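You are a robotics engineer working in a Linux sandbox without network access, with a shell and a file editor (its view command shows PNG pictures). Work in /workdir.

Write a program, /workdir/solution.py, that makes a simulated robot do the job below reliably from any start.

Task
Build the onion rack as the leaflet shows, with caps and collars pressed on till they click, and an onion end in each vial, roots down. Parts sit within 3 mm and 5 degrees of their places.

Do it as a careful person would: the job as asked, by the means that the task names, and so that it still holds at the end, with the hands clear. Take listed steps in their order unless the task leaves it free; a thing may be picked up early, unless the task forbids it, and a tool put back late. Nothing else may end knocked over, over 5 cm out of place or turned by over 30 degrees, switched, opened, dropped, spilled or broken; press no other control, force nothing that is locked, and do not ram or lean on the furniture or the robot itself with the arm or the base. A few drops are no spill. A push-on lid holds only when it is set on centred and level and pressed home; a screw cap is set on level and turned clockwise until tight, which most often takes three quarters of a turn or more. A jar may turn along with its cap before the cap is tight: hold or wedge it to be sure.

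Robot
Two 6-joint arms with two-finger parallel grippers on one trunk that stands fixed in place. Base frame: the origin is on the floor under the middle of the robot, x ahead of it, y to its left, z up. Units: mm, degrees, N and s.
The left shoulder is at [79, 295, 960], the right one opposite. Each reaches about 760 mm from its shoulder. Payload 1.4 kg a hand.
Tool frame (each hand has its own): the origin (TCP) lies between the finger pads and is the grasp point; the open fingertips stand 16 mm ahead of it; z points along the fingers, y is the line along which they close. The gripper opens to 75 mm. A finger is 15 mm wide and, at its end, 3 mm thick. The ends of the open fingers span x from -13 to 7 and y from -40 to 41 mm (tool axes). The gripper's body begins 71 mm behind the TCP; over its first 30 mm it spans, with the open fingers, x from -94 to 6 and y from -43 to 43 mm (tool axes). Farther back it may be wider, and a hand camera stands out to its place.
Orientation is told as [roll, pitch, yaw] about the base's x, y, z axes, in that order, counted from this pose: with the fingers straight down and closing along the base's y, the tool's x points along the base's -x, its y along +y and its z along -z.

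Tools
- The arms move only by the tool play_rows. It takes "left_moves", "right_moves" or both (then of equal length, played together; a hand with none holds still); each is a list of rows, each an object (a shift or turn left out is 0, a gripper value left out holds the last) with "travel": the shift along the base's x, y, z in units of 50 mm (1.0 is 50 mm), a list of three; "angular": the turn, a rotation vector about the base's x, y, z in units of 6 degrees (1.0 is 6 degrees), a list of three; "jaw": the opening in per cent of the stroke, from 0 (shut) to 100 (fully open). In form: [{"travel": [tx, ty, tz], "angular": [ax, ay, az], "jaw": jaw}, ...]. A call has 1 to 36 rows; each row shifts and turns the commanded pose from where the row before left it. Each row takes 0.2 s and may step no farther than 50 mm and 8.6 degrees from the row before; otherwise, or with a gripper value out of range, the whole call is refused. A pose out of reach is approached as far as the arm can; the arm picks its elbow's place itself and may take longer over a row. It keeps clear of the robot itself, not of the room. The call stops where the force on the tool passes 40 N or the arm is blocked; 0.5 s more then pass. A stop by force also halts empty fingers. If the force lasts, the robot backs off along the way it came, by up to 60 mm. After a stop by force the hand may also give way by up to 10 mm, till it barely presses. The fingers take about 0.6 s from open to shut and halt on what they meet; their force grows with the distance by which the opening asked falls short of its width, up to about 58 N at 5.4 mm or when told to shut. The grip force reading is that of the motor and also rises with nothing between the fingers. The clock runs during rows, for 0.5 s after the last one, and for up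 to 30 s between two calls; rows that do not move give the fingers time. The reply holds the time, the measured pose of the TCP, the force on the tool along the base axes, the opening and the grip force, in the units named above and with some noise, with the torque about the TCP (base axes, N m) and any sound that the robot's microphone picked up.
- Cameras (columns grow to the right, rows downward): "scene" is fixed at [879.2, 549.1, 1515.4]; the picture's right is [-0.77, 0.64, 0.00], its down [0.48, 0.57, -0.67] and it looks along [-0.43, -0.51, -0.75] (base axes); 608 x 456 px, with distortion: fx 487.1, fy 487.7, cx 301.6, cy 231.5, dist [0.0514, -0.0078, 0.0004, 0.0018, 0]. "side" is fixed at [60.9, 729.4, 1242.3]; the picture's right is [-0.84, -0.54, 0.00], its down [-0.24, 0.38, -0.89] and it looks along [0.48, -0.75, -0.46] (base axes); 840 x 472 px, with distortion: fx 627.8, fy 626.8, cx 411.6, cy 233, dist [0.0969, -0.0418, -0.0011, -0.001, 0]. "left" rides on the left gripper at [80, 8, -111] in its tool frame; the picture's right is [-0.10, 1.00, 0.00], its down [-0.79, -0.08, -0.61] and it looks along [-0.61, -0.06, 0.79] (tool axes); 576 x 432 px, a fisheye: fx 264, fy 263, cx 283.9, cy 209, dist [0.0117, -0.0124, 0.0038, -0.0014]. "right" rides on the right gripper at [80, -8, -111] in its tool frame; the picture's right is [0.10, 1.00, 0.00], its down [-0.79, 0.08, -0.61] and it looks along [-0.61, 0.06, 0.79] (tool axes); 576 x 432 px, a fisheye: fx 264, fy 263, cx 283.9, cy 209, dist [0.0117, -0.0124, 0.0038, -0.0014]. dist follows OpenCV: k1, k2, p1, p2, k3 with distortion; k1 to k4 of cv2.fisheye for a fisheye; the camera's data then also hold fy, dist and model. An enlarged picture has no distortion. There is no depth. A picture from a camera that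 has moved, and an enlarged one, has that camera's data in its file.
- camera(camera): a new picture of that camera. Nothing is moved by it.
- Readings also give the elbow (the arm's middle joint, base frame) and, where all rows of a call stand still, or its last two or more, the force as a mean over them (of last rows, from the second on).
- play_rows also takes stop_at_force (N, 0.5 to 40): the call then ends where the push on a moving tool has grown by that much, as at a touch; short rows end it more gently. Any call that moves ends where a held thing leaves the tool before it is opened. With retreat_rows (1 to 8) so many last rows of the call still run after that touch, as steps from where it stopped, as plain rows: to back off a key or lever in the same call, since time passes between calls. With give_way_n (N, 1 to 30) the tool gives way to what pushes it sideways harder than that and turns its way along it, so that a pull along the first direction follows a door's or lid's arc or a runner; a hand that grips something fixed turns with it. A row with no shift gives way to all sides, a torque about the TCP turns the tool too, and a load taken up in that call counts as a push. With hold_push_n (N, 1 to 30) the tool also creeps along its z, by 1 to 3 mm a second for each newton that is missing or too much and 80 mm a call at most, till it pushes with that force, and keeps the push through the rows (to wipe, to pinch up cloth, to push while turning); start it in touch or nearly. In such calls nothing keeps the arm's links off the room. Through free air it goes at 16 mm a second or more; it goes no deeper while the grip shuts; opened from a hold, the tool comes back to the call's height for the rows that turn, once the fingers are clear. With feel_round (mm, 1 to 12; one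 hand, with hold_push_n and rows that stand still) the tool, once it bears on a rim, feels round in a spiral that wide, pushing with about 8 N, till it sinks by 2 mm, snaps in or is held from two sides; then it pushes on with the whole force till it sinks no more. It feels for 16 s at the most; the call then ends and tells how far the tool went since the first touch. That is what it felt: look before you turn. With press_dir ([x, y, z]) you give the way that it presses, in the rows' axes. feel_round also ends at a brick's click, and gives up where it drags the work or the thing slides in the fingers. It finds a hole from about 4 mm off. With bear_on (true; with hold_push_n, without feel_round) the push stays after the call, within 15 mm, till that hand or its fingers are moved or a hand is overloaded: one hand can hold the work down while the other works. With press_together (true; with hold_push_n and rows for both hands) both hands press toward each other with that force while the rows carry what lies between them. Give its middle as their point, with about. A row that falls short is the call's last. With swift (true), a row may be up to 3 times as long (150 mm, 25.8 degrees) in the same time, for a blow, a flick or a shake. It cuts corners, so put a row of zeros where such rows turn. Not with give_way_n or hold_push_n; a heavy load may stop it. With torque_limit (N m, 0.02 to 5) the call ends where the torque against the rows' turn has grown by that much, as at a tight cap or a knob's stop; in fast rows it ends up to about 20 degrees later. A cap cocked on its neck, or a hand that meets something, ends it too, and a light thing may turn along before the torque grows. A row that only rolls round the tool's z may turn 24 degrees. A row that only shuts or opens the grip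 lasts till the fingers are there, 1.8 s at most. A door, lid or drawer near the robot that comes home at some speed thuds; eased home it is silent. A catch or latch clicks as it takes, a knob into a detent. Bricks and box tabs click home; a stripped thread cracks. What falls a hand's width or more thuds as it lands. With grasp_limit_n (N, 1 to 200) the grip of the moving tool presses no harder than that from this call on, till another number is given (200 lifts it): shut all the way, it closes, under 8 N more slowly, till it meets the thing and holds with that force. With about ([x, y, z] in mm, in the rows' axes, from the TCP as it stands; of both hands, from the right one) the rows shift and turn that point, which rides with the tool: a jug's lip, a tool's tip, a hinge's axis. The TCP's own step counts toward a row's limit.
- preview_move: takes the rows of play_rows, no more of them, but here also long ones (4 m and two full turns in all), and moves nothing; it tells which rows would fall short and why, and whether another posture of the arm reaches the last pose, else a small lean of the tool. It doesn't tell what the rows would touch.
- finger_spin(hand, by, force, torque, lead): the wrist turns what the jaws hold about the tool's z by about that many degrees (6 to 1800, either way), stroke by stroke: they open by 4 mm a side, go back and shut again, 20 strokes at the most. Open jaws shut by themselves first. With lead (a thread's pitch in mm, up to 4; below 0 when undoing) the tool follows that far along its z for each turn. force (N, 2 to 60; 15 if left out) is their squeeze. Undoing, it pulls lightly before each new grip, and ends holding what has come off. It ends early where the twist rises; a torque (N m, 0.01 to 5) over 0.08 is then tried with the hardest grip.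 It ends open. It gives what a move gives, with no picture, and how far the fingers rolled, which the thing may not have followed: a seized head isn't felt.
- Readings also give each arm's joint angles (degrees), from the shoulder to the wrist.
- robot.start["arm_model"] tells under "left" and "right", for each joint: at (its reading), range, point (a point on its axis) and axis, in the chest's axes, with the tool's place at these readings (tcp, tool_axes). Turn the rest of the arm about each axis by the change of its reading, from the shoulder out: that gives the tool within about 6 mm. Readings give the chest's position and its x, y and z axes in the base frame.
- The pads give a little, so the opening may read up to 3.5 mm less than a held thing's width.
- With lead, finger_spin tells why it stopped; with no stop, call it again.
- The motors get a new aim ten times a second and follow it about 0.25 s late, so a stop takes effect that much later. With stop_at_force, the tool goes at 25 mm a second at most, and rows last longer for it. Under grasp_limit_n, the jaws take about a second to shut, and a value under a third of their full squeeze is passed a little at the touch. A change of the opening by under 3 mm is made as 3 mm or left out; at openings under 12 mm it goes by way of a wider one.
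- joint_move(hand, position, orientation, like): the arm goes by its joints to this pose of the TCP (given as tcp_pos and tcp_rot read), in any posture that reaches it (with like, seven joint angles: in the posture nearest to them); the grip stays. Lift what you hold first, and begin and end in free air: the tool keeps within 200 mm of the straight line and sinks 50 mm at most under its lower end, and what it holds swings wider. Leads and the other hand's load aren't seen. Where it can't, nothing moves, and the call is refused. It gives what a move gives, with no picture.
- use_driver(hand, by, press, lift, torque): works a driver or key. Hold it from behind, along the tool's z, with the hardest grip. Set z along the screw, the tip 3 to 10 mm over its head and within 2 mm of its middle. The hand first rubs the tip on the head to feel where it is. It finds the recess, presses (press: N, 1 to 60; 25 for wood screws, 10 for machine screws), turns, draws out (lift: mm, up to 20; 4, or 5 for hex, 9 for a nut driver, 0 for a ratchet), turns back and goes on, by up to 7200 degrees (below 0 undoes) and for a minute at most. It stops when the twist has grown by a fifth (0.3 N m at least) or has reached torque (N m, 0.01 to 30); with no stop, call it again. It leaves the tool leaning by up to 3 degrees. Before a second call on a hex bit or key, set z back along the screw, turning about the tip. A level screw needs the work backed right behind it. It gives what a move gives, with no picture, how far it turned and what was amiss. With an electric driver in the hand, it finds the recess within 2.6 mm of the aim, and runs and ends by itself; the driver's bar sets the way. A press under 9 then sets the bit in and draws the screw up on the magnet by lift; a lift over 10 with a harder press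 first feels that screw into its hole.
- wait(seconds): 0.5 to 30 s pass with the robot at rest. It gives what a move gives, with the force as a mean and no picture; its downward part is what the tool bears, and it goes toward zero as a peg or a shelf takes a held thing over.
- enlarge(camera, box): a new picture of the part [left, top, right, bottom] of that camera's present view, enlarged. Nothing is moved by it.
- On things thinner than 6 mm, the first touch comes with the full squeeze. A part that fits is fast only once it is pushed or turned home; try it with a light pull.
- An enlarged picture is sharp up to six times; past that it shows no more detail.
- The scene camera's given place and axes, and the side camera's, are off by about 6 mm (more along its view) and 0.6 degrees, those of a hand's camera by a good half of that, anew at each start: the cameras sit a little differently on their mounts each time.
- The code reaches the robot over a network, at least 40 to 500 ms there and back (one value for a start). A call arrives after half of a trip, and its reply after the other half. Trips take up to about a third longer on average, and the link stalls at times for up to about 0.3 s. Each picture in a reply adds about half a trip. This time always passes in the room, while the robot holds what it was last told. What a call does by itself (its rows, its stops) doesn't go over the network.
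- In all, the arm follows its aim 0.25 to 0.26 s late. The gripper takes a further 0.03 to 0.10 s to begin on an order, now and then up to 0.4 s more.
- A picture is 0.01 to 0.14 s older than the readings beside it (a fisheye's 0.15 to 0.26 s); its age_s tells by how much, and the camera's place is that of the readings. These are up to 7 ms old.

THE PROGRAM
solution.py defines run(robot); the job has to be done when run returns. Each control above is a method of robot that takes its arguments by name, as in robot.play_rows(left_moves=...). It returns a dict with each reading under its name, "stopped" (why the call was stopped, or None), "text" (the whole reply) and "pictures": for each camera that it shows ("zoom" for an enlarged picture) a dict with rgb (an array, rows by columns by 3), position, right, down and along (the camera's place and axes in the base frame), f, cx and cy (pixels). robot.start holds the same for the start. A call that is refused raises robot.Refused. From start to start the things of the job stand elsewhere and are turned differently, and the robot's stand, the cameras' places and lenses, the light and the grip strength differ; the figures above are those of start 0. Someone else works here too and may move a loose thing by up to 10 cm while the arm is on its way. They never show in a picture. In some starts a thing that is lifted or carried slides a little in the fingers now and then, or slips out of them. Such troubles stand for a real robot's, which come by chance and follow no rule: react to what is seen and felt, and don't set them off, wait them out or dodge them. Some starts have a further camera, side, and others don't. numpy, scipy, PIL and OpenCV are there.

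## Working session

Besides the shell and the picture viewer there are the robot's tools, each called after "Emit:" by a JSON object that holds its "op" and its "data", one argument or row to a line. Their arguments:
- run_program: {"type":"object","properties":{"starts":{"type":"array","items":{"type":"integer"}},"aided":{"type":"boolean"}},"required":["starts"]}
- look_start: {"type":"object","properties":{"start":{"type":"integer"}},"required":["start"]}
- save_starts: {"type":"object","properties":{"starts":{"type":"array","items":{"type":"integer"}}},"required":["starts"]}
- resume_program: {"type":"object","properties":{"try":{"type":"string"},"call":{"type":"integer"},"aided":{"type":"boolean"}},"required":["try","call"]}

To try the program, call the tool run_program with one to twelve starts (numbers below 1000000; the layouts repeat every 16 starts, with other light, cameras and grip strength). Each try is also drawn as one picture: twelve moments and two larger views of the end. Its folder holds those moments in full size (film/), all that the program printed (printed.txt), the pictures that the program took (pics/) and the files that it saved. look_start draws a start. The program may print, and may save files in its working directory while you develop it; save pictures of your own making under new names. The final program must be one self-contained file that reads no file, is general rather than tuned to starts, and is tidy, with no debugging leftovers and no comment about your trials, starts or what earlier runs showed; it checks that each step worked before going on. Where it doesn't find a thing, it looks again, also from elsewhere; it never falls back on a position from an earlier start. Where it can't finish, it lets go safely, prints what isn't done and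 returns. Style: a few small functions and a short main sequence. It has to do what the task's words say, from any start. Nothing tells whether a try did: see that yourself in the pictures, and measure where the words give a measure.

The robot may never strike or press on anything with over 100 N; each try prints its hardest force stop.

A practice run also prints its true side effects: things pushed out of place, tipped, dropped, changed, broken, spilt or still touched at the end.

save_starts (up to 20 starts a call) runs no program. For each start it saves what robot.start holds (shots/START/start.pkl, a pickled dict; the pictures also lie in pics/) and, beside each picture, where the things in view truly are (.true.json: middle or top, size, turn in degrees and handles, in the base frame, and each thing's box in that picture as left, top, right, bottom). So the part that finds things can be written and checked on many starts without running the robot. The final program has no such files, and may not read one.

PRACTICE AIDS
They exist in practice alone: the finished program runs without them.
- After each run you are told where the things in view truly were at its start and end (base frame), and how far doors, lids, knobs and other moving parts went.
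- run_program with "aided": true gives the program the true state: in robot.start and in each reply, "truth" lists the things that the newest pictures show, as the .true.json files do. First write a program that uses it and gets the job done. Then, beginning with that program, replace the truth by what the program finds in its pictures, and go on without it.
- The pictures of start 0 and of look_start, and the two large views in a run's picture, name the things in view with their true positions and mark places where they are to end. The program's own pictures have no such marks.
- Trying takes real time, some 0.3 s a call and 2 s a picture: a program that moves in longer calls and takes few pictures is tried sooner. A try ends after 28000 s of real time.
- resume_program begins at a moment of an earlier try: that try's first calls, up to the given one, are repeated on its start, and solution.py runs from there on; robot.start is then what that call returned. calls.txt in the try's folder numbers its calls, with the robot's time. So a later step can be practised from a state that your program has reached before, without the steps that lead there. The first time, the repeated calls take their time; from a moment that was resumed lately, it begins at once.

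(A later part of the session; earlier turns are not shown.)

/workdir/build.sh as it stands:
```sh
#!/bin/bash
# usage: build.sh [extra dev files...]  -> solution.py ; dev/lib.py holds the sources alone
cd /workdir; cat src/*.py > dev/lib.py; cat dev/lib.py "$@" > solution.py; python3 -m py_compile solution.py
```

```bash
cd /workdir && cp -r src old/src_q && ./build.sh && sed -n 1,440p solution.py
```

```text
"""Builds the green onion rack: posts, rail, caps, vials, collars and onions, in the leaflet's order.

Poses are 4 x 4 matrices in mm, angles are in degrees. Each arm first calibrates itself on the slate base, and
every part is then found, gripped, lined up and checked by fitting its outline to the hand cameras' pictures.
"""
from collections import namedtuple
from contextlib import suppress
from functools import lru_cache
from itertools import product

import cv2
import numpy as np
from scipy import ndimage
from scipy.optimize import least_squares
from scipy.spatial.transform import Rotation

X, Y, Z = np.eye(3)
inv = np.linalg.inv
norm = np.linalg.norm


class Trouble(Exception):
    """A step did not work out."""


# ---------------------------------------------------------------- geometry

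def shift(*v):
    v = np.asarray(v[0] if len(v) == 1 else v, float)
    pose = np.tile(np.eye(4), v.shape[:-1] + (1, 1))
    pose[..., :3, 3] = v
    return pose


def turn(axis, angle):
    angle = np.radians(angle)
    i, j = {'x': (1, 2), 'y': (2, 0), 'z': (0, 1)}[axis]
    pose = np.tile(np.eye(4), np.shape(angle) + (1, 1))
    pose[..., i, i] = pose[..., j, j] = np.cos(angle)
    pose[..., j, i], pose[..., i, j] = np.sin(angle), -np.sin(angle)
    return pose


def frame(axes, origin):
    pose = shift(origin)
    pose[:3, :3] = Rotation.from_matrix(axes).as_matrix()
    return pose


def twist(v):
    """The pose for three shifts and a rotation vector."""
    pose = shift(v[:3])
    pose[:3, :3] = cv2.Rodrigues(np.radians(v[3:]))[0]
    return pose


def gap_between(a, b):
    """The shift and the rotation vector, both in base axes, that lead from pose a to pose b."""
    spin = Rotation.from_matrix(b[:3, :3] @ a[:3, :3].T).as_rotvec(degrees=True)
    return np.r_[b[:3, 3] - a[:3, 3], spin]


def displaced(pose, v):
    """The pose shifted, and turned about its own origin, by v in base axes."""
    return shift(pose[:3, 3]) @ twist(v) @ shift(-pose[:3, 3]) @ pose


def carry(pose, points):
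    return np.asarray(points, float) @ np.swapaxes(pose[..., :3, :3], -1, -2) + pose[..., None, :3, 3]


def raised(pose, height):
    return shift(0, 0, height) @ pose


def yaw_of(pose):
    return np.degrees(np.arctan2(pose[1, 0], pose[0, 0]))


def tilt_of(pose):
    return np.degrees(np.arccos(np.clip(pose[2, 2], -1, 1)))


def wrap(angle, period=360):
    return (angle + period / 2) % period - period / 2


def grid(xs, ys, step, z):
    x, y = np.meshgrid(np.arange(*xs, step), np.arange(*ys, step), indexing='ij')
    return np.dstack([x, y, np.full(x.shape, z)])


def tool_pose(point, heading, pitch):
    """The tool at a point with its pads upright, its fingers leaning by pitch from straight down toward heading."""
    return shift(point) @ turn('z', heading) @ turn('y', 180 - np.asarray(pitch))


# ---------------------------------------------------------------- the parts

TABLE, TABLE_WIDTH = 740.0, 935
SOCKETS, WELLS = (-132, 132), (-84, -28, 28, 84)
# A part is a stack of boxes and cylinders, each (half length, half width, radius, bottom, top), from its foot up.
SHAPES = {
    'base': [(155, 45, 0, 0, 28)],
    'rail': [(152, 25, 0, 0, 12)],
    'post': [(12.8, 12.8, 0, 0.2, 57.8), (0, 0, 6, 58, 77), (0, 0, 4, 77, 80)],
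    'cap': [(0, 0, 12, 0, 17.8)],
    'vial': [(0, 0, 16, 0, 88)],
    'collar': [(0, 0, 12.3, 0, 7), (0, 0, 17, 7, 19)],
    'onion': [(0, 0, 4.4, 0, 120), (0, 0, 0.1, 120, 135)],
    'leaflet': [(1, 212, 0, 0, 300)],
}
# Openings in a part's top, each (place along x, half side, radius).
HOLES = {
    'base': [(x, 13.5, 0) for x in SOCKETS] + [(x, 0, 16.7) for x in WELLS],
    'rail': [(x, 0, 6.6) for x in SOCKETS] + [(x, 0, 16.7) for x in WELLS],
    'collar': [(0, 0, 12)],
}
# An onion's outline from its roots up, and the rings that show in a vial's glass, as (radius, height).
ONION = [(5.2, 0.3), (5, 4), (3.2, 8.9), (5.7, 12.3), (6.4, 20.4), (5.5, 40), (5.1, 70), (4.75, 122.6), (2.6, 124.3),
         (2.45, 129), (0.7, 135)]
VIAL = [(16, 4.2), (13.5, 4.2), (16, 88), (13.5, 87.5)]
# Where the foot is of an onion, or of a fallen post, that lies over the origin.
LYING = {'onion': (-80, 0, 5.5), 'post': (-35, 0, 12.8)}
# In the leaflet's order: each kind's places along the base and its foot's height there. Then, counted from there, the
# heights at which the foot is lined up, meets its hole or peg, has entered, may be let go, and is meant to be let go.
Seat = namedtuple('Seat', 'places height hover mouth entered free drop')
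SEATS = {
    'post': Seat(SOCKETS, 14, 42, 14, 7, 5, 0),
    'rail': Seat((0,), 72, 50, 22, 11.5, 11.5, 0),
    'cap': Seat(SOCKETS, 84, 38, 10, 6, 0, 0),
    'vial': Seat(WELLS, 14, 98, 70, 62, 9, 0),
    'collar': Seat(WELLS, 95, 35, 7, 4, 0, 0),
    'onion': Seat(WELLS, 18, 114, 96, 84, 50, 35),
}


class Thing:
    """A part or an obstacle at a pose."""

    def __init__(self, kind, pose, solids=None):
        self.kind, self.pose, self.solids = kind, pose, solids or SHAPES[kind]
        self.height = self.solids[-1][4]

    @property
    def middle(self):
        return carry(self.pose, [[0, 0, self.height / 2]])[0]

    @property
    def skin(self):
        """Points all round the thing."""
        points = [outline(hx, hy, radius, z, 14)[0] for hx, hy, radius, low, high in self.solids
                  for z in np.linspace(low, high, 2 + int((high - low) / 30))]
        return carry(self.pose, np.vstack(points))

    def moved(self, motion):
        return Thing(self.kind, motion @ self.pose, self.solids)

    def distance(self, points):
        """How far points lie outside the thing."""
        p = carry(inv(self.pose), points)
        best = np.inf
        for hx, hy, radius, low, high in self.solids:
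            dx, dy = np.abs(p[..., 0]) - hx, np.abs(p[..., 1]) - hy
            side = np.hypot(np.maximum(dx, 0), np.maximum(dy, 0)) + np.minimum(np.maximum(dx, dy), 0) - radius
            end = np.maximum(low - p[..., 2], p[..., 2] - high)
            outside = np.hypot(np.maximum(side, 0), np.maximum(end, 0))
            best = np.minimum(best, outside + np.minimum(np.maximum(side, end), 0))
        return best

    def hides(self, eye, points, margin):
        """Which points the thing, grown by the margin, hides from the eye, or each from its own eye."""
        start = carry(inv(self.pose), np.atleast_2d(eye))
        ray = carry(inv(self.pose), points) - start + 1e-9
        hidden = np.zeros(len(points), bool)
        for hx, hy, radius, low, high in self.solids:
            a = (np.array([-hx - radius, -hy - radius, low]) - margin - start) / ray
            b = (np.array([hx + radius, hy + radius, high]) + margin - start) / ray
            enter, leave = np.minimum(a, b).max(1), np.maximum(a, b).min(1)
            if radius:
                length = (ray[:, :2] ** 2).sum(1)
                nearest = -(ray * start)[:, :2].sum(1) / length
                chord = nearest ** 2 - ((start[:, :2] ** 2).sum(1) - (radius + margin) ** 2) / length
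                half = np.sqrt(np.maximum(chord, 0))
                enter, leave = np.maximum(enter, nearest - half), np.minimum(leave, nearest + half)
            hidden |= (enter < leave) & (enter < 1) & (leave > 0)
        return hidden

    def edges(self, eye):
        """Points on the edges that the thing shows to the eye, and the edges' directions there."""
        ex, ey, _ = carry(inv(self.pose), [eye])[0] + 1e-9
        points, directions = joined(self.lines(ex, ey))
        shown = ~self.hides(eye, carry(self.pose, points), -0.15)
        lines = [(points[shown], directions[shown])]
        if self.kind == 'vial':
            lines += [outline(0, 0, radius, z, 3 if z < 10 else 2) for radius, z in VIAL]
            lines += [segment((*side, 8), (*side, 86), 2.5) for side in flanks(13.5, ex, ey)]
        points, directions = joined(lines)
        return carry(self.pose, points), directions @ self.pose[:3, :3].T

    def lines(self, ex, ey):
        """The thing's edges and its outline from one side, in its own axes."""
        if self.kind == 'onion':
            return [outline(0, 0, 4.7, 0, 2)] + [segment((*a * side, low), (*b * side, high), 3)
                    for side in flanks(1, ex, ey) for (a, low), (b, high) in zip(ONION, ONION[1:])]
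        step = 5.0 if self.kind in ('base', 'rail') else 2.0
        lines = [outline(half, half, radius, self.height, step, x) for x, half, radius in HOLES.get(self.kind, [])]
        for hx, hy, radius, low, high in self.solids:
            if self.kind != 'vial':
                lines.append(outline(hx, hy, radius, high, step))
            if self.kind != 'base':
                corners = flanks(radius, ex, ey) if radius else [(hx, hy), (-hx, hy), (-hx, -hy), (hx, -hy)]
                lines += [segment((*corner, low), (*corner, high), 2.0) for corner in corners]
                lines.append(outline(hx, hy, radius, low, step))
        return lines


def joined(pieces):
    return [np.vstack(column) for column in zip(*pieces)]


def flanks(radius, ex, ey):
    """The two points of a circle that make its outline, seen from a point in its plane."""
    angles = np.arctan2(ey, ex) + np.array([-1, 1]) * np.arccos(min(1, radius / np.hypot(ex, ey)))
    return radius * np.c_[np.cos(angles), np.sin(angles)]


def resting(kind, yaw, lying):
    """A part's pose where it stands or lies over the origin."""
    return turn('z', yaw) @ (shift(LYING[kind]) @ turn('y', 90) if lying else np.eye(4))


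def lies(kind, pose):
    return kind == 'onion' or kind in LYING and tilt_of(pose) > 45


def level(pose):
    """The pose stood upright on the table."""
    return shift(*pose[:2, 3], TABLE) @ turn('z', yaw_of(pose))


def segment(a, b, step):
    a, b = np.array(a, float), np.array(b, float)
    count = max(3, int(norm(b - a) / step))
    return a + np.outer((np.arange(count) + 0.5) / count, b - a), np.tile((b - a) / norm(b - a), (count, 1))


def outline(hx, hy, radius, z, step, x=0):
    """Points and directions round a level circle or rectangle."""
    if radius:
        a = np.linspace(0, 2 * np.pi, max(12, int(2 * np.pi * radius / step)), endpoint=False)
        return np.c_[x + radius * np.cos(a), radius * np.sin(a), z + 0 * a], np.c_[-np.sin(a), np.cos(a), 0 * a]
    corners = [(x + hx, hy, z), (x - hx, hy, z), (x - hx, -hy, z), (x + hx, -hy, z)]
    return joined(segment(corners[i - 1], corners[i], step) for i in range(4))


# ---------------------------------------------------------------- pictures

def sample(image, pixels, outside=None):
    """The image's values at pixel positions of any shape."""
    flat = pixels.reshape(-1, 2).astype(np.float32)
    grid = np.vstack([flat, np.zeros((-len(flat) % 1024, 2), np.float32)]).reshape(-1, 1024, 2)
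    border = cv2.BORDER_REPLICATE if outside is None else cv2.BORDER_CONSTANT
    values = cv2.remap(image, grid, None, cv2.INTER_LINEAR, borderMode=border, borderValue=outside or 0)
    return values.reshape(-1, *image.shape[2:])[:len(flat)].reshape(*pixels.shape[:-1], *image.shape[2:])


def paint(image, pixels, value, margin):
    """Fills the convex hull of pixel positions, and a margin round it."""
    hull = cv2.convexHull(np.clip(pixels, -3000, 3000).astype(np.int32))
    cv2.fillConvexPoly(image, hull, value)
    cv2.polylines(image, [hull], True, value, margin)


def contrast(slopes, pixels, across):
    """By how much a picture changes more across expected edges than along them."""
    du, dv = (sample(slope, pixels) for slope in slopes)
    cu, cv = across[..., :1], across[..., 1:]
    return norm(du * cu + dv * cv, axis=-1) - norm(dv * cu - du * cv, axis=-1)


class View:
    """A hand camera's picture, wide or enlarged, with the camera's pose and a map of what the hand hides."""

    def __init__(self, picture):
        self.rgb = picture['rgb']
        self.focal = np.array([picture['f'], picture.get('fy', picture['f'])])
        self.centre = np.array([picture['cx'], picture['cy']])
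        self.fisheye = picture['dist'] if picture.get('model') == 'fisheye' else None
        self.pose = frame(np.array([picture['right'], picture['down'], picture['along']]).T, picture['position'])
        self.tone = cv2.GaussianBlur(np.sqrt(self.rgb.astype(np.float32) + 4), (0, 0), 0.8)
        self.blind = np.zeros(self.rgb.shape[:2], np.float32)
        if self.fisheye is not None:
            rows, columns = np.indices(self.blind.shape)
            self.blind[np.hypot(columns - self.centre[0], rows - self.centre[1]) > 1.06 * self.focal[0]] = 1

    @property
    def eye(self):
        return self.pose[:3, 3]

    def project(self, points):
        p = (np.asarray(points, float) - self.eye) @ self.pose[:3, :3]
        if self.fisheye is None:
            return p[..., :2] / np.maximum(p[..., 2:], 1) * self.focal + self.centre
        radius = np.hypot(p[..., 0], p[..., 1]) + 1e-9
        angle = np.minimum(np.arctan2(radius, p[..., 2]), 1.5)
        bent = angle * np.polyval([*self.fisheye[3::-1], 1], angle ** 2)
        return p[..., :2] * (bent / radius)[..., None] * self.focal + self.centre

    def cover(self, points):
        """Marks the convex hull of the points as hidden."""
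        paint(self.blind, self.project(points), 1, 2 + int(self.focal[0] / 100))

    def shows(self, pixels):
        return sample(self.blind, pixels, outside=1) < 0.01

    def edge_pixels(self, points, directions):
        """Where edge points fall in the picture, and the unit vectors across the edges there."""
        pixels = self.project(points)
        along = self.project(points + 0.1 * directions) - pixels
        return pixels, along[:, ::-1] * [-1, 1] / (norm(along, axis=1, keepdims=True) + 1e-9)

    def slopes(self, blur):
        tone = cv2.GaussianBlur(self.tone, (0, 0), blur)
        return cv2.Sobel(tone, -1, 1, 0) * (blur / 4), cv2.Sobel(tone, -1, 0, 1) * (blur / 4)

    def edges_across(self, pixels, across, strong, reach):
        """The few clearest edges of the picture across each expected edge: how far across they lie, and how clear
        they are, from 0 to 1."""
        steps = np.arange(-reach - 1.5, reach + 1.51, 0.5)
        lines = pixels[:, None] + steps[:, None] * across[:, None]
        along = across[:, None, ::-1] * [-1, 1] * max(0.7, self.focal[0] / 600)
        profile = sum(sample(self.tone, lines + k * along) for k in range(-2, 3)) / 5
        slope = norm(profile[:, 2:] - profile[:, :-2], axis=2) / strong
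        a, b, c = slope[:, :-2], slope[:, 1:-1], slope[:, 2:]
        offset = steps[2:-2] + 0.5 * np.clip(0.5 * (a - c) / (a - 2 * b + c - 1e-9), -1, 1)
        peaks = b * (b >= c) * (b > a)
        best = np.argsort(-peaks, axis=1)[:, :6]
        return np.take_along_axis(offset, best, 1), np.minimum(np.take_along_axis(peaks, best, 1), 1)


def visible_edges(view, things, others):
    """The things' edge points that neither they, the others nor the hand hide, and the contrast to expect. Onions lean
    freely in the rack, so they count only on their own."""
    found = []
    for thing in [thing for thing in things if thing.kind != 'onion'] or things:
        points, directions = thing.edges(view.eye)
        shown = view.shows(view.project(points))
        for other in (*things, *others):
            if other is not thing and shown.any():
                shown &= ~other.hides(view.eye, points, -0.15 if other in things else 1.5)
        strong = np.full((shown.sum(), 1), 0.15 if thing.kind == 'vial' else 0.4)
        found.append((points[shown], directions[shown], strong))
    return joined(found)


def slide_edges(view, pixels, across, strong, reach):
    """Slides the expected edges over the picture. Gives the slide at which most of them meet an edge, and its merit."""
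    stride = max(1.5, reach / 12)
    steps = stride * np.arange(-np.ceil(reach / stride), np.ceil(reach / stride) + 1)
    slides = np.stack(np.meshgrid(steps, steps), -1).reshape(-1, 2)
    at = pixels + slides[:, None]
    merit = np.clip(contrast(view.slopes(max(1, 0.6 * stride)), at, across) / strong[:, 0] / 2, -1, 1) * view.shows(at)
    merit = merit.mean(1) * (1 - 0.1 * (norm(slides, axis=1) / (reach + stride)) ** 2)
    return slides[merit.argmax()], merit.max()


def settle(x, rates, offsets, clear, widths, tries):
    """Moves parameters that are expected to be 0 +- 1 till the expected edges lie on edges of the picture, from several
    starts and with ever narrower tolerance. Gives the best outcome, its merit, and the share of confirmed edges."""
    count, tight = len(rates), widths[-1]
    scatter = np.linalg.cholesky(inv(np.eye(6) + rates.T @ rates / (count * (1.5 * widths[0]) ** 2)))
    steps = np.random.default_rng(0).normal(size=(tries, 6)) @ scatter.T * (np.arange(tries) > 0)[:, None]
    for width in np.repeat(widths, 2):
        misses = offsets - (steps @ rates.T)[..., None]
        pulls = clear * np.exp(-0.5 * (misses / width) ** 2)
        weights = pulls / (pulls.sum(2, keepdims=True) + 0.15) * 40 / count / (0.7 * width) ** 2
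        stiffness = (weights.sum(2)[:, None] * rates.T) @ rates + np.eye(6)
        steps = np.linalg.solve(stiffness, ((weights * offsets).sum(2) @ rates - x)[..., None])[..., 0]
    misses = offsets - (steps @ rates.T)[..., None]
    shares = (clear / (1 + (misses / (1.4 * tight)) ** 4)).max(2).mean(1)
    merits = shares - np.minimum((x + steps) ** 2, 16).sum(1) / 150
    best = merits.argmax()
    return x + steps[best], merits[best], shares[best]


def align(view, things, pivot, spread, reach, others=(), turns=(0,)):
    """Fits things, as one body, to a picture.

    They may shift and turn about the pivot pose's axes by about spread (three mm, three degrees); they are looked
    for within reach mm and at the given turns about the pivot's z. Returns the motion that puts them right and
    the share of their edges that the picture then confirms.
    """
    scale = view.focal[0] / np.mean([norm(thing.middle - view.eye) for thing in things])
    tight, loose = np.hypot(0.45, 0.17 * scale), max(1.5, scale, reach * scale / 12)

    def motion(x, angle):
        return pivot @ twist(x * spread) @ turn('z', angle) @ inv(pivot)

    def expect(x, angle):
        move = motion(x, angle)
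        points, directions, strong = visible_edges(view, [thing.moved(move) for thing in things], others)
        if len(points) < 20:
            raise Trouble('out of sight')
        pixels, across = view.edge_pixels(points, directions)
        rates = [view.project(carry(motion(x + 0.01 * e, angle) @ inv(move), points)) - pixels for e in np.eye(6)]
        return pixels, across, strong, np.stack(rates, 2) / 0.01

    def start(angle):
        pixels, across, strong, rates = expect(np.zeros(6), angle)
        slide, merit = slide_edges(view, pixels, across, strong, reach * scale)
        rates, wanted = rates.reshape(-1, 6), np.tile(slide, len(pixels))
        stiffness = rates.T @ rates + len(pixels) * (0.5 * loose) ** 2 * np.eye(6)
        return merit + (angle == 0), angle, np.linalg.solve(stiffness, rates.T @ wanted)

    def finish(angle, x):
        for width, tries in (loose, 40), (np.sqrt(loose * tight), 10), (tight, 1):
            pixels, across, strong, rates = expect(x, angle)
            found, rates = view.edges_across(pixels, across, strong, 5 * width), np.einsum('ni,nik->nk', across, rates)
            x, merit, share = settle(x, rates, *found, np.geomspace(width, tight, 4), tries)
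        return merit - 0.05 * (angle != 0), float(share), motion(x, angle)

    try:
        fits = [finish(angle, x) for _, angle, x in sorted(map(start, turns), key=lambda first: -first[0])[:4]]
    except Trouble:
        return np.eye(4), 0.0
    _, share, move = max(fits, key=lambda fit: fit[0])
    return move, share


def refit(view, things, others, pivot, spread, reach, turns=(0,), least=0.0):
    """Corrects the poses of things, as one body, if a picture confirms at least a share of their edges. Returns
    the share that it confirms."""
    move, share = align(view, things, pivot, spread, reach, others, turns)
    if share >= least:
        for thing in things:
            thing.pose = move @ thing.pose
    return share

# ---------------------------------------------------------------- the arms
```

```bash
cd /workdir && sed -n 440,860p solution.py
```

```text
# ---------------------------------------------------------------- the arms

UPPER, FORE, WRIST = 264.0, np.array([245.0, 0, 60]), 74.0
TOOL = turn('y', 90) @ shift(44, 0, 166.3)
LIMITS = np.array([[-100, -45, 0, -88, -88, -118], [100, 100, 150, 88, 88, 118]])
# How far each motor trails its command, and each link its motor.
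FRICTION = np.array([0.18, 0.62, 0.33, 0.25, 0.34, 0.36])
PLAY = np.array([0.13, 0, 0, 0, 0.07, 0.07])
SAG = np.array([[0, 0.54, 0, 0, 0, 0], [0, 0.46, 0.28, 0, 0, 0], [0, 0.2, 0.12, 1, 0, 0]])
STIFFNESS = np.array([80.0, 80, 80, 10, 10, 10])
FULL_GAP = 75.0
FINGERTIP = np.array([6.0, 1.5, 16.0])
# A finger's corners as (x, distance from its pad, z) in tool axes.
FINGER = np.array([(x, y, z) for x, thick, z in [(6.5, 2.5, 16), (-6.5, 2.5, 16), (7, 6, -10), (-29, 6, -10),
                                                 (7, 23, -52), (-60, 16, -38), (7, 23, -62), (-98, 23, -50)]
                   for y in (0, thick)])


def hand_pieces(gap):
    """The corners of the two fingers and of the gripper's body in tool axes."""
    fingers = [(FINGER + [0, gap / 2, 0]) * [1, side, 1] for side in (-1, 1)]
    half = max(45, gap / 2 + 25)
    return fingers + [np.array([(x, y, z) for x in (8, -98) for y in np.linspace(-half, half, 7) for z in (-58, -88)])]


def forward(q):
    """The tool's pose, seen from the shoulder's foot, for the joint angles."""
    a, b, c, d, e, f = np.moveaxis(q, -1, 0)
    return (turn('z', a) @ shift(20, 0, 0) @ turn('y', b) @ shift(0, 0, UPPER) @ turn('y', c - 90) @ shift(FORE)
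            @ turn('y', d) @ shift(WRIST, 0, 0) @ turn('z', e) @ turn('x', f) @ TOOL)


def inverse(pose):
    """The joint angles for tool poses, or as near as the arm reaches, and how far they are inside its limits."""
    hand = pose @ inv(TOOL)
    a = np.degrees(np.arctan2(hand[..., 1, 3], hand[..., 0, 3]))
    hand = turn('z', -a) @ hand
    pitch = np.arctan2(-hand[..., 2, 0], hand[..., 0, 0])
    e, f = np.degrees([np.arcsin(np.clip(hand[..., 1, 0], -1, 1)), np.arctan2(-hand[..., 1, 2], hand[..., 1, 1])])
    out, up = hand[..., 0, 3] - 20 - WRIST * np.cos(pitch), hand[..., 2, 3] + WRIST * np.sin(pitch)
    fore = norm(FORE)
    beyond = np.maximum(np.hypot(out, up) - (UPPER + fore - 1.5), 0)
    span = np.hypot(out, up) - beyond
    bend = np.degrees(np.arccos(np.clip((span ** 2 - UPPER ** 2 - fore ** 2) / (2 * UPPER * fore), -1, 1)))
    lean = np.arccos(np.clip((UPPER ** 2 + span ** 2 - fore ** 2) / (2 * UPPER * span), -1, 1))
    b, c = np.degrees(np.arctan2(out, up) - lean), bend + np.degrees(np.arctan2(FORE[2], FORE[0]))
    d = np.degrees(pitch) - (b + c - 90)
    q = np.stack([a, b, c, d, e, f], -1)
    return q, np.minimum(bend - 5 - beyond, np.minimum(q - LIMITS[0], LIMITS[1] - q).min(-1))


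def sag(q):
    """How far the links hang below their motors."""
    upper, fore, hand = np.sin(np.radians(np.moveaxis(np.cumsum(q[..., 1:4], -1) - [0, 14, 0], -1, 0)))
    return np.stack([upper, fore, hand], -1) @ SAG


class Arm:
    """One arm with its gripper and camera. Its poses are true ones: the readings, corrected by the calibration."""

    def __init__(self, robot, side):
        self.robot, self.side, self.sign = robot, side, 1 if side == 'left' else -1
        self.reply, self.jaw, self.load, self.clicks, self.mishaps = robot.start, 100.0, None, 0, []
        joints = np.array(self.reply['arm_model'][side]['point']) + self.reply['chest position']
        self.foot = self.shoulder = shift(*joints[0, :2], joints[1, 2])
        self.zero, self.flex, self.offset = np.zeros(6), np.eye(4), twist([0, 0, 0, 0, -1, 0])
        self.mount = self.given_mount = inv(self.reading) @ View(self.reply['pictures'][side]).pose
        self.q, self.brightest, self.source = self.joints(self.reading), 0, None
        self.restart()

    @property
    def reading(self):
        roll, pitch, yaw = self.reply[self.side + '_tcp_rot']
        spin = turn('z', yaw) @ turn('y', pitch) @ turn('x', roll) @ turn('y', 180)
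        return shift(self.reply[self.side + '_tcp_pos']) @ spin

    @property
    def gap(self):
        return self.reply[self.side + '_finger_gap']

    @property
    def grips(self):
        """Whether there is something between the fingers."""
        return self.gap > 3 and self.reply[self.side + '_grip_force'] > 0.8

    @property
    def pose(self):
        return self.true(self.q)

    @property
    def held(self):
        """The part in the hand, where it is now."""
        return self.load.moved(self.pose)

    def joints(self, reading):
        return inverse(inv(self.shoulder) @ reading)[0]

    def origin(self, links):
        """Where the arm seems to stand. The readings are offset to make up for the joints' mean error, but this fades
        as the elbow straightens."""
        bend = np.maximum(links[..., 2] - 13.8, 0)
        outward = (turn('z', links[..., 0]) @ turn('y', links[..., 1] + bend / 2))[..., :3, 2]
        share = np.minimum(33 * np.sin(np.radians(bend / 2)) / (np.abs(outward @ self.offset[:3, 3]) + 1e-9), 1)
        return self.foot @ (np.eye(4) + share[..., None, None] * (self.offset - np.eye(4)))

    def true(self, q):
        links = q + self.zero + sag(q + self.zero)
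        return self.origin(links) @ forward(links) @ self.flex

    def solve(self, pose):
        links = np.array([0, 0, 90, 0, 0, 0])
        for _ in range(4):
            links, slack = inverse(inv(self.origin(links)) @ pose @ inv(self.flex))
        return links - sag(links - sag(links)) - self.zero, slack

    def restart(self):
        """Takes the arm to be commanded to where it stands, as it is after a stop."""
        self.aim, self.target, self.lag, self.way = self.reading, self.q, np.zeros(6), np.zeros(6)

    def play(self, path, gap=None, **options):
        """Sends the arm through joint angles, a row each, and tells whether it got through without a stop."""
        rows = []
        self.jaw = self.jaw if gap is None else float(np.clip(100 * gap / FULL_GAP, 0, 100))
        for q in path:
            self.way, self.target = np.clip(self.way + (q - self.target) / 0.06, -1, 1), q
            aim = self.shoulder @ forward(q + self.lag + (FRICTION + PLAY) * self.way)
            step, self.aim = gap_between(self.aim, aim), aim
            count = int(max(norm(step[:3]) / 48, norm(step[3:]) / 8.3)) + 1
            step = step / count / [50, 50, 50, 6, 6, 6]
            rows += count * [{'travel': step[:3].tolist(), 'angular': step[3:].tolist(), 'jaw': self.jaw}]
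        for first in range(0, len(rows), 36):
            self.reply = self.robot.play_rows(**{self.side + '_moves': rows[first:first + 36]}, **options)
            self.clicks += any(word in str(self.reply.get('heard')) for word in ('snap', 'click'))
            motors = self.joints(self.reading)
            self.q = np.clip(self.q, motors - PLAY, motors + PLAY)
            stopped = self.reply['stopped'] or 'short by' in self.reply['text']
            if stopped:
                self.restart()
            if self.load and (not self.grips or 'left the tool' in str(self.reply['stopped'])):
                kind, self.load = self.load.kind, None
                raise Trouble(f'the {kind} slipped out of the fingers')
            if stopped:
                return False
        return True

    def route(self, start, end, pace, straight):
        """Joint angles from one pose to another, about pace mm apart, easing in and out."""
        step = gap_between(start, end)
        count = int(max(norm(step[:3]), norm(step[3:]) * 5) / pace * 1.5) + 1
        shares = (1 - np.cos(np.linspace(0, np.pi, count + 1)[1:])) / 2
        if straight:
            return self.solve(np.array([displaced(start, share * step) for share in shares]))[0]
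        return np.outer(1 - shares, self.solve(start)[0]) + np.outer(shares, self.solve(end)[0])

    def glide(self, pose, pace=40.0, straight=True, **options):
        path = self.route(self.true(self.target), pose, pace, straight)
        return self.play([*path, path[-1], path[-1]], **options)

    def bear(self, steps, point):
        """Goes through steps, each a pose, the force to push with there through a point of the tool, and its rows."""
        path = [self.target]
        for pose, force, rows in steps:
            q = self.solve(pose)[0]
            spots = carry(self.true(q + 0.01 * np.vstack([np.zeros(6), np.eye(6)])), [point])[:, 0]
            torque = np.degrees((spots[1:] - spots[0]) / 0.01 @ force) / 1000
            path += list(np.linspace(path[-1], q + np.degrees(torque / STIFFNESS), rows + 1)[1:])
        return self.play([*path[1:], path[-1]])

    def relax(self):
        """Stops pushing, and stays where the arm is."""
        rows = int(np.abs(self.target - self.q).max() / 2) + 2
        self.play(np.linspace(self.target, self.q, rows + 1)[1:])

    def rest(self):
        """Learns by how much the arm, hanging free, is off its target."""
        self.lag, self.target = self.lag + self.target - self.q, self.q

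    def descend(self, pose, heights):
        """Comes down over a pose through free air by stages, each of which corrects the error of the one before."""
        for height in heights:
            self.rest()
            self.glide(raised(pose, height), 10)

    def view(self, picture):
        """Makes a view of this hand's picture, with the true camera pose and the hand masked."""
        view = View(picture)
        view.q = self.joints(view.pose @ inv(self.given_mount)) + self.q - self.joints(self.reading)
        view.pose = self.true(view.q) @ self.mount
        for piece in hand_pieces(self.gap):
            view.cover(carry(view.pose @ inv(self.mount), piece))
        return view

    def look(self, points=None, margin=12):
        """Takes a wide picture, or an enlarged one round the points."""
        if points is None:
            return self.view(self.robot.camera(camera=self.side)['pictures'][self.side])
        wide = View(self.robot.start['pictures'][self.side])
        wide.pose = self.pose @ self.mount
        pixels, size = wide.project(points), np.array(wide.rgb.shape[1::-1])
        half = np.clip(np.ptp(pixels, axis=0).max() / 2 + margin, 50, 170)
        centre = np.clip((pixels.min(0) + pixels.max(0)) / 2, half, size - half)
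        box = [int(edge) for edge in (*(centre - half), *(centre + half))]
        return self.view(self.robot.enlarge(camera=self.side, box=box)['pictures']['zoom'])

    def find_fingertips(self):
        """Corrects the camera's place on the hand from where it sees the two open fingertips. Each call adds a picture
        with another background, and only the fingers stay dark in all of them."""
        tips = np.array([(FINGERTIP + [0, FULL_GAP / 2, 0]) * [1, side, 1] for side in (-1, 1)])
        self.mount = self.given_mount
        view = self.look(carry(self.pose, tips), 25)
        view.pose = self.mount
        self.brightest = np.maximum(self.brightest, ndimage.gaussian_filter(view.rgb.max(2).astype(float), 0.8))
        seen = []
        for u, v in view.project(tips).astype(int):
            half = int(0.085 * view.focal[0])
            left, top = max(u - half, 0), max(v - half, 0)
            patch = self.brightest[top:v + half, left:u + half]
            labels, _ = ndimage.label(patch < np.percentile(patch, [3, 60]) @ [0.6, 0.4])
            rows, columns = np.nonzero(labels == np.bincount(labels[-1], labels[-1] > 0).argmax())
            seen.append([left + columns[rows <= rows.min() + 0.004 * view.focal[0]].mean(), top + rows.min() - 0.5])
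        fit = least_squares(lambda x: (view.project(tips + x) - seen).ravel(), np.zeros(3))
        if np.abs(fit.fun).max() > 0.007 * view.focal[0] or norm(fit.x) > 20:
            return False
        self.mount = shift(-fit.x) @ self.given_mount
        return True

    def calibrate(self, sightings, base):
        """Fits the arm's errors to sightings of the base, each the joint angles and the camera's pose as seen from the
        base. Returns where this arm finds the base, starting from a rough pose."""
        q, seen = (np.array(column) for column in zip(*sightings))
        usual = inverse(tool_pose([(x, self.sign * y, -130) for x in (250, 400) for y in (-250, 50)], 0, 0))[0]
        spread = np.array([[0.8, 0.4, 0.4, 3, 3, 3], [1.5, 1.5, 1.5, 0.4, 0.4, 0.4], [15, 15, 15, 0.3, 0.3, 1],
                           [60, 60, 0.5, 0.01, 0.01, 15]])

        def adopt(x):
            self.zero, flex, offset, move = x.reshape(4, 6) * spread
            self.flex, self.offset = twist(flex), twist(offset - [0, 0, 0, 0, 1, 0])
            return displaced(base, move)

        def misfit(x):
            errors = [gap_between(a, b) for a, b in zip(adopt(x) @ seen, self.true(q) @ self.mount)]
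            strays = (self.true(usual) - self.shoulder @ forward(usual))[:, :3, 3]
            return np.r_[(errors / np.repeat([1.2, 0.2], 3)).ravel(), strays.ravel() / 4, x]

        return adopt(least_squares(misfit, np.zeros(24), loss='soft_l1').x)


# ---------------------------------------------------------------- planning grasps and ways

Grip = namedtuple('Grip', 'gap shut headings holds')
ROUND, SQUARE = np.arange(0, 360, 10)[:, None], np.arange(0, 360, 10).reshape(4, 9)
OBLONG = np.array([[82, 90, 98], [262, 270, 278]])
WEBS = [(0, 28.5, 0), (-56, 28.5, 2), (56, 28.5, 2), (-125.5, 55, 30), (125.5, 55, 30)]
# The fingers close from gap to shut: all the way on hard parts, only a little under its width on an onion. Headings in
# one column are alike by the part's symmetry. A hold is x and z in the part, x and z in the tool, the part's width
# there and what speaks against it. The rail is held by a web beside one of its wide holes, deep or by the fingertips.
GRIPS = {
    'post': Grip(42, 0, SQUARE, [(0, 49, 0, 7, 26, 0), (0, 49, 0, 12, 26, 2), (0, 71, 0, 8, 12, 11)]),
    'rail': Grip(50, 0, OBLONG, [(x, 12, -3, 3.8, width, cost) for x, width, cost in WEBS]
                 + [(x, 12, -2, 8.3, width - 4, cost + 2) for x, width, cost in WEBS]),
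    'cap': Grip(40, 0, ROUND, [(0, 13, 0, 8, 24, 0), (0, 14, 0, 12, 24, 1), (0, 14.5, -5, 14, 24, 4)]),
    'vial': Grip(46, 0, ROUND, [(0, 79, 0, 8, 32, 0), (0, 84, 0, 8, 32, 1.5)]),
    'collar': Grip(48, 0, ROUND, [(0, 15, 0, 8, 34, 0), (0, 16, 0, 12, 34, 2)]),
    'onion': Grip(28, 9, ROUND, [(0, 72, 0, z, 11, cost) for z, cost in ((9, 0), (11.5, 0.5), (13, 1), (14, 2))]),
}
PITCHES = np.r_[-120:121:3, 55]  # at 55, the camera just clears the table beside a cap


def hand_balls(gap):
    """Balls, each (x, y, z, radius) in tool axes, that fill the hand and its camera."""
    balls = [(88, y, -120, 14) for y in (-10, 10)] + [(x, 0, -123, 9) for x in (25, 45, 65)]
    balls += [(x, y, -72, 19) for x in (-84, -57, -31, -5) for y in (-32, 0, 32)]
    balls += [(-43, 0, z, radius) for z, radius in ((-105, 38), (-140, 38), (-190, 52))]
    for z, back, radius in (14.7, 6.5, 1.3), (8, 13, 1.8), (0, 20, 2.5), (-10, 29, 4), (-22, 40, 7), (-44, 85, 13):
        for x in np.linspace(6.5 - radius, radius - back, 3 + int(back / 20)):
            balls += [(x, side * (gap / 2 + radius), z, radius) for side in (-1, 1)]
    return np.array(balls, float)


def room(poses, balls, things):
    """How far each ball, at each pose, is from the table and the things."""
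    centres = carry(poses, balls[:, :3])
    distance = centres[..., 2] - TABLE
    for thing in things:
        distance = np.minimum(distance, thing.distance(centres))
    return distance - balls[:, 3]


@lru_cache
def grasps(kind):
    """The tool poses, in a part's axes, that hold it, and what speaks against each; both as [symmetry, grasp]."""
    grip, poses, costs = GRIPS[kind], [], []
    for x, z, side, depth, width, cost in grip.holds:
        poses.append(tool_pose([x, 0, z], grip.headings[..., None], PITCHES) @ shift(-side, 0, -depth))
        balls = hand_balls(width + 0.5)
        fouled = (Thing(kind, np.eye(4)).distance(carry(poses[-1], balls[:, :3])) < balls[:, 3]).any(-1)
        if kind == 'rail':  # it tends to turn between slanting fingers, the more so the less deep they reach
            slant = np.maximum(PITCHES - 24, 0) / 8
            poses[-1][0] = shift(np.outer(-1 - 0.9 * slant, Y)) @ poses[-1][0]
            poses[-1][1] = turn('z', 180) @ poses[-1][0]
            fouled[:] = np.abs(PITCHES - 27) > 27
            cost = cost + (slant * depth / 4) ** 2 + 4 * (grip.headings[..., None] % 90 > 0)
        costs.append(np.where(fouled, np.inf, cost))
    count = len(grip.headings)
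    return np.stack(poses, 2).reshape(count, -1, 4, 4), np.stack(costs, 2).reshape(count, -1)


def strain(arm, poses, gap, things):
    """What speaks against tool poses: joints near their limits, a leaning hand, things that are close by or that block
    the camera's view, and a likeness to poses at which something went wrong."""
    costs = np.full(len(poses), np.inf)
    usable = np.flatnonzero((inverse(inv(arm.foot) @ poses)[1] > -30) & (poses[:, 2, 2] < 0.3))
    q, slack = arm.solve(poses[usable])
    slack = np.minimum(slack, arm.solve(raised(poses[usable], 40))[1] + 6)
    usable, q, slack = (values[slack > 0] for values in (usable, q, slack))
    poses = poses[usable]
    free = room(poses, hand_balls(gap), things)
    eyes, spots = (raised(poses, 25) @ arm.mount)[:, :3, 3], carry(poses, [8 * Z])[:, 0]
    unlike = [(((poses - pose) / [0.3, 0.3, 0.3, 40]) ** 2).sum((1, 2)) for pose in arm.mishaps]
    costs[usable] = (np.where(free.min(-1) > 0.5, 0.5 * np.exp(-np.maximum(free, 0) / 4).sum(-1), np.inf)
                     + 6 * np.exp(-slack / 8) + 20 * (slack < 2) + (q[:, 4] / 50) ** 2 + (q[:, 5] / 70) ** 2
                     + ((poses[:, 2, 0] + 0.25) / 0.5) ** 2 + 10 * np.maximum(poses[:, 2, 2] + 0.3, 0)
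                     + 30 * np.any([thing.hides(eyes, spots, 1) for thing in things], 0)
                     + 6 * np.exp(np.negative(unlike)).sum(0))
    return costs


Stop = namedtuple('Stop', 'pose costs')
Move = namedtuple('Move', 'cost arm grasp goal')


def rate(arms, kind, pose, things):
    """A part's pose with what each grasp would cost each arm there. A hand that leans back does not see the foot of
    an upright part."""
    poses, costs = grasps(kind)
    costs = costs + 30 * (poses[..., 2, 0] > 0.3) * (not lies(kind, pose))
    usable = np.isfinite(costs)
    near = [thing for thing in things if thing.distance(pose[None, :3, 3])[0] < 330]
    rated = {arm: costs.copy() for arm in arms}
    for arm in arms:
        rated[arm][usable] += strain(arm, pose @ poses[usable], GRIPS[kind].gap, near)
    return Stop(pose, rated)


def best_move(kind, start, end):
    """The best arm and grasp to take a part from one stop to another, and the goal turned to suit that grasp."""
    moves = []
    for arm in start.costs:
        first, second = start.costs[arm], end.costs[arm]
        total = first.min(0) + second.min(0)
        k = total.argmin()
        poses = grasps(kind)[0][:, k]
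        grasp = poses[first[:, k].argmin()]
        moves.append(Move(total[k], arm, grasp, end.pose @ poses[second[:, k].argmin()] @ inv(grasp)))
    return min(moves, key=lambda move: move.cost)


def free_poses(arms, kind, lying, table, things, least):
    """Poses just over the table and in easy reach, at which a part is at least so far from everything."""
    cells = grid((150, 800), (-720, 560), 5, TABLE + 4)
    clear = np.min([thing.distance(cells) for thing in things] + [-table.distance(cells) - 10], 0)
    spots = cells[(clear > 0) & (cells[..., 0] < 620)] - 4 * Z
    poses = []
    for yaw in range(0, 360, 30) if lying else {'rail': range(0, 180, 10), 'post': range(0, 90, 30)}.get(kind, [0]):
        points = spots[:, None] + Thing(kind, resting(kind, yaw, lying)).skin
        space = sample(clear, (points - cells[0, 0])[..., 1::-1] / 5).min(1)
        for arm in arms:
            merit = np.minimum(space, 55) - 0.1 * np.abs(norm(spots[:, :2] - arm.foot[:2, 3], axis=1) - 380)
            merit[space < least] = -np.inf
            for _ in range(3):
                if np.isfinite(merit.max()):
                    spot = spots[merit.argmax()]
                    poses.append(shift(spot + 3 * Z) @ resting(kind, yaw, lying))
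                    merit[norm(spots - spot, axis=1) < 70] = -np.inf
    return poses


def bulk(arm):
    """Balls in tool axes that fill the hand, as wide as it is or will be, and its load."""
    balls = hand_balls(max(arm.gap, arm.jaw * FULL_GAP / 100))
    return np.vstack([balls, np.pad(arm.load.skin, ((0, 0), (0, 1)))]) if arm.load else balls


def travel(arm, pose, things):
    """Takes the hand, with its load, up, over the things and down to a pose."""
    balls, start = bulk(arm), arm.true(arm.target)

    def way(height, straight, paces):
        above = [raised(end, max(0, height - room(end, balls, []).min())) for end in (start, pose)]
        legs = zip((start, *above), (*above, pose), paces, (True, straight, True))
        return np.clip(np.vstack([arm.route(*leg) for leg in legs]), *(LIMITS - arm.lag))

    def shortfall(path):
        poses = arm.true(path)
        free = room(poses, balls, things).min(1)
        wanted = [free[end] + 0.25 * norm(poses[:, :2, 3] - poses[end, :2, 3], axis=1) for end in (0, -1)]
        jump = np.abs(np.diff(path, axis=0)).max()
        return max(0, (np.minimum(np.minimum(*wanted), 20) - free).max() - 1) + 100 * (jump > 8)

    best = (np.inf,)
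    for height, straight in product(range(100, 300, 20), (False, True)):
        best = min(best, (shortfall(way(height, straight, (8, 8, 8))), height, straight))
        if best[0] == 0:
            break
    path = way(*best[1:], (25, 40, 25))
    if not arm.play([*path, path[-1], path[-1]]) and norm(gap_between(arm.pose, pose)) > 25:
        raise Trouble(f'the {arm.side} arm was stopped on its way')
    arm.rest()


def park(arm, things):
    pose = tool_pose([270, arm.sign * 380, 1000], 0, 0)
    if norm(gap_between(arm.pose, pose)) > 30:
        travel(arm, pose, things)


# ---------------------------------------------------------------- finding things

# How high the rail lies on its riser, and an onion in its cradle.
STANDS = {'rail': 12, 'onion': 13.5}
```

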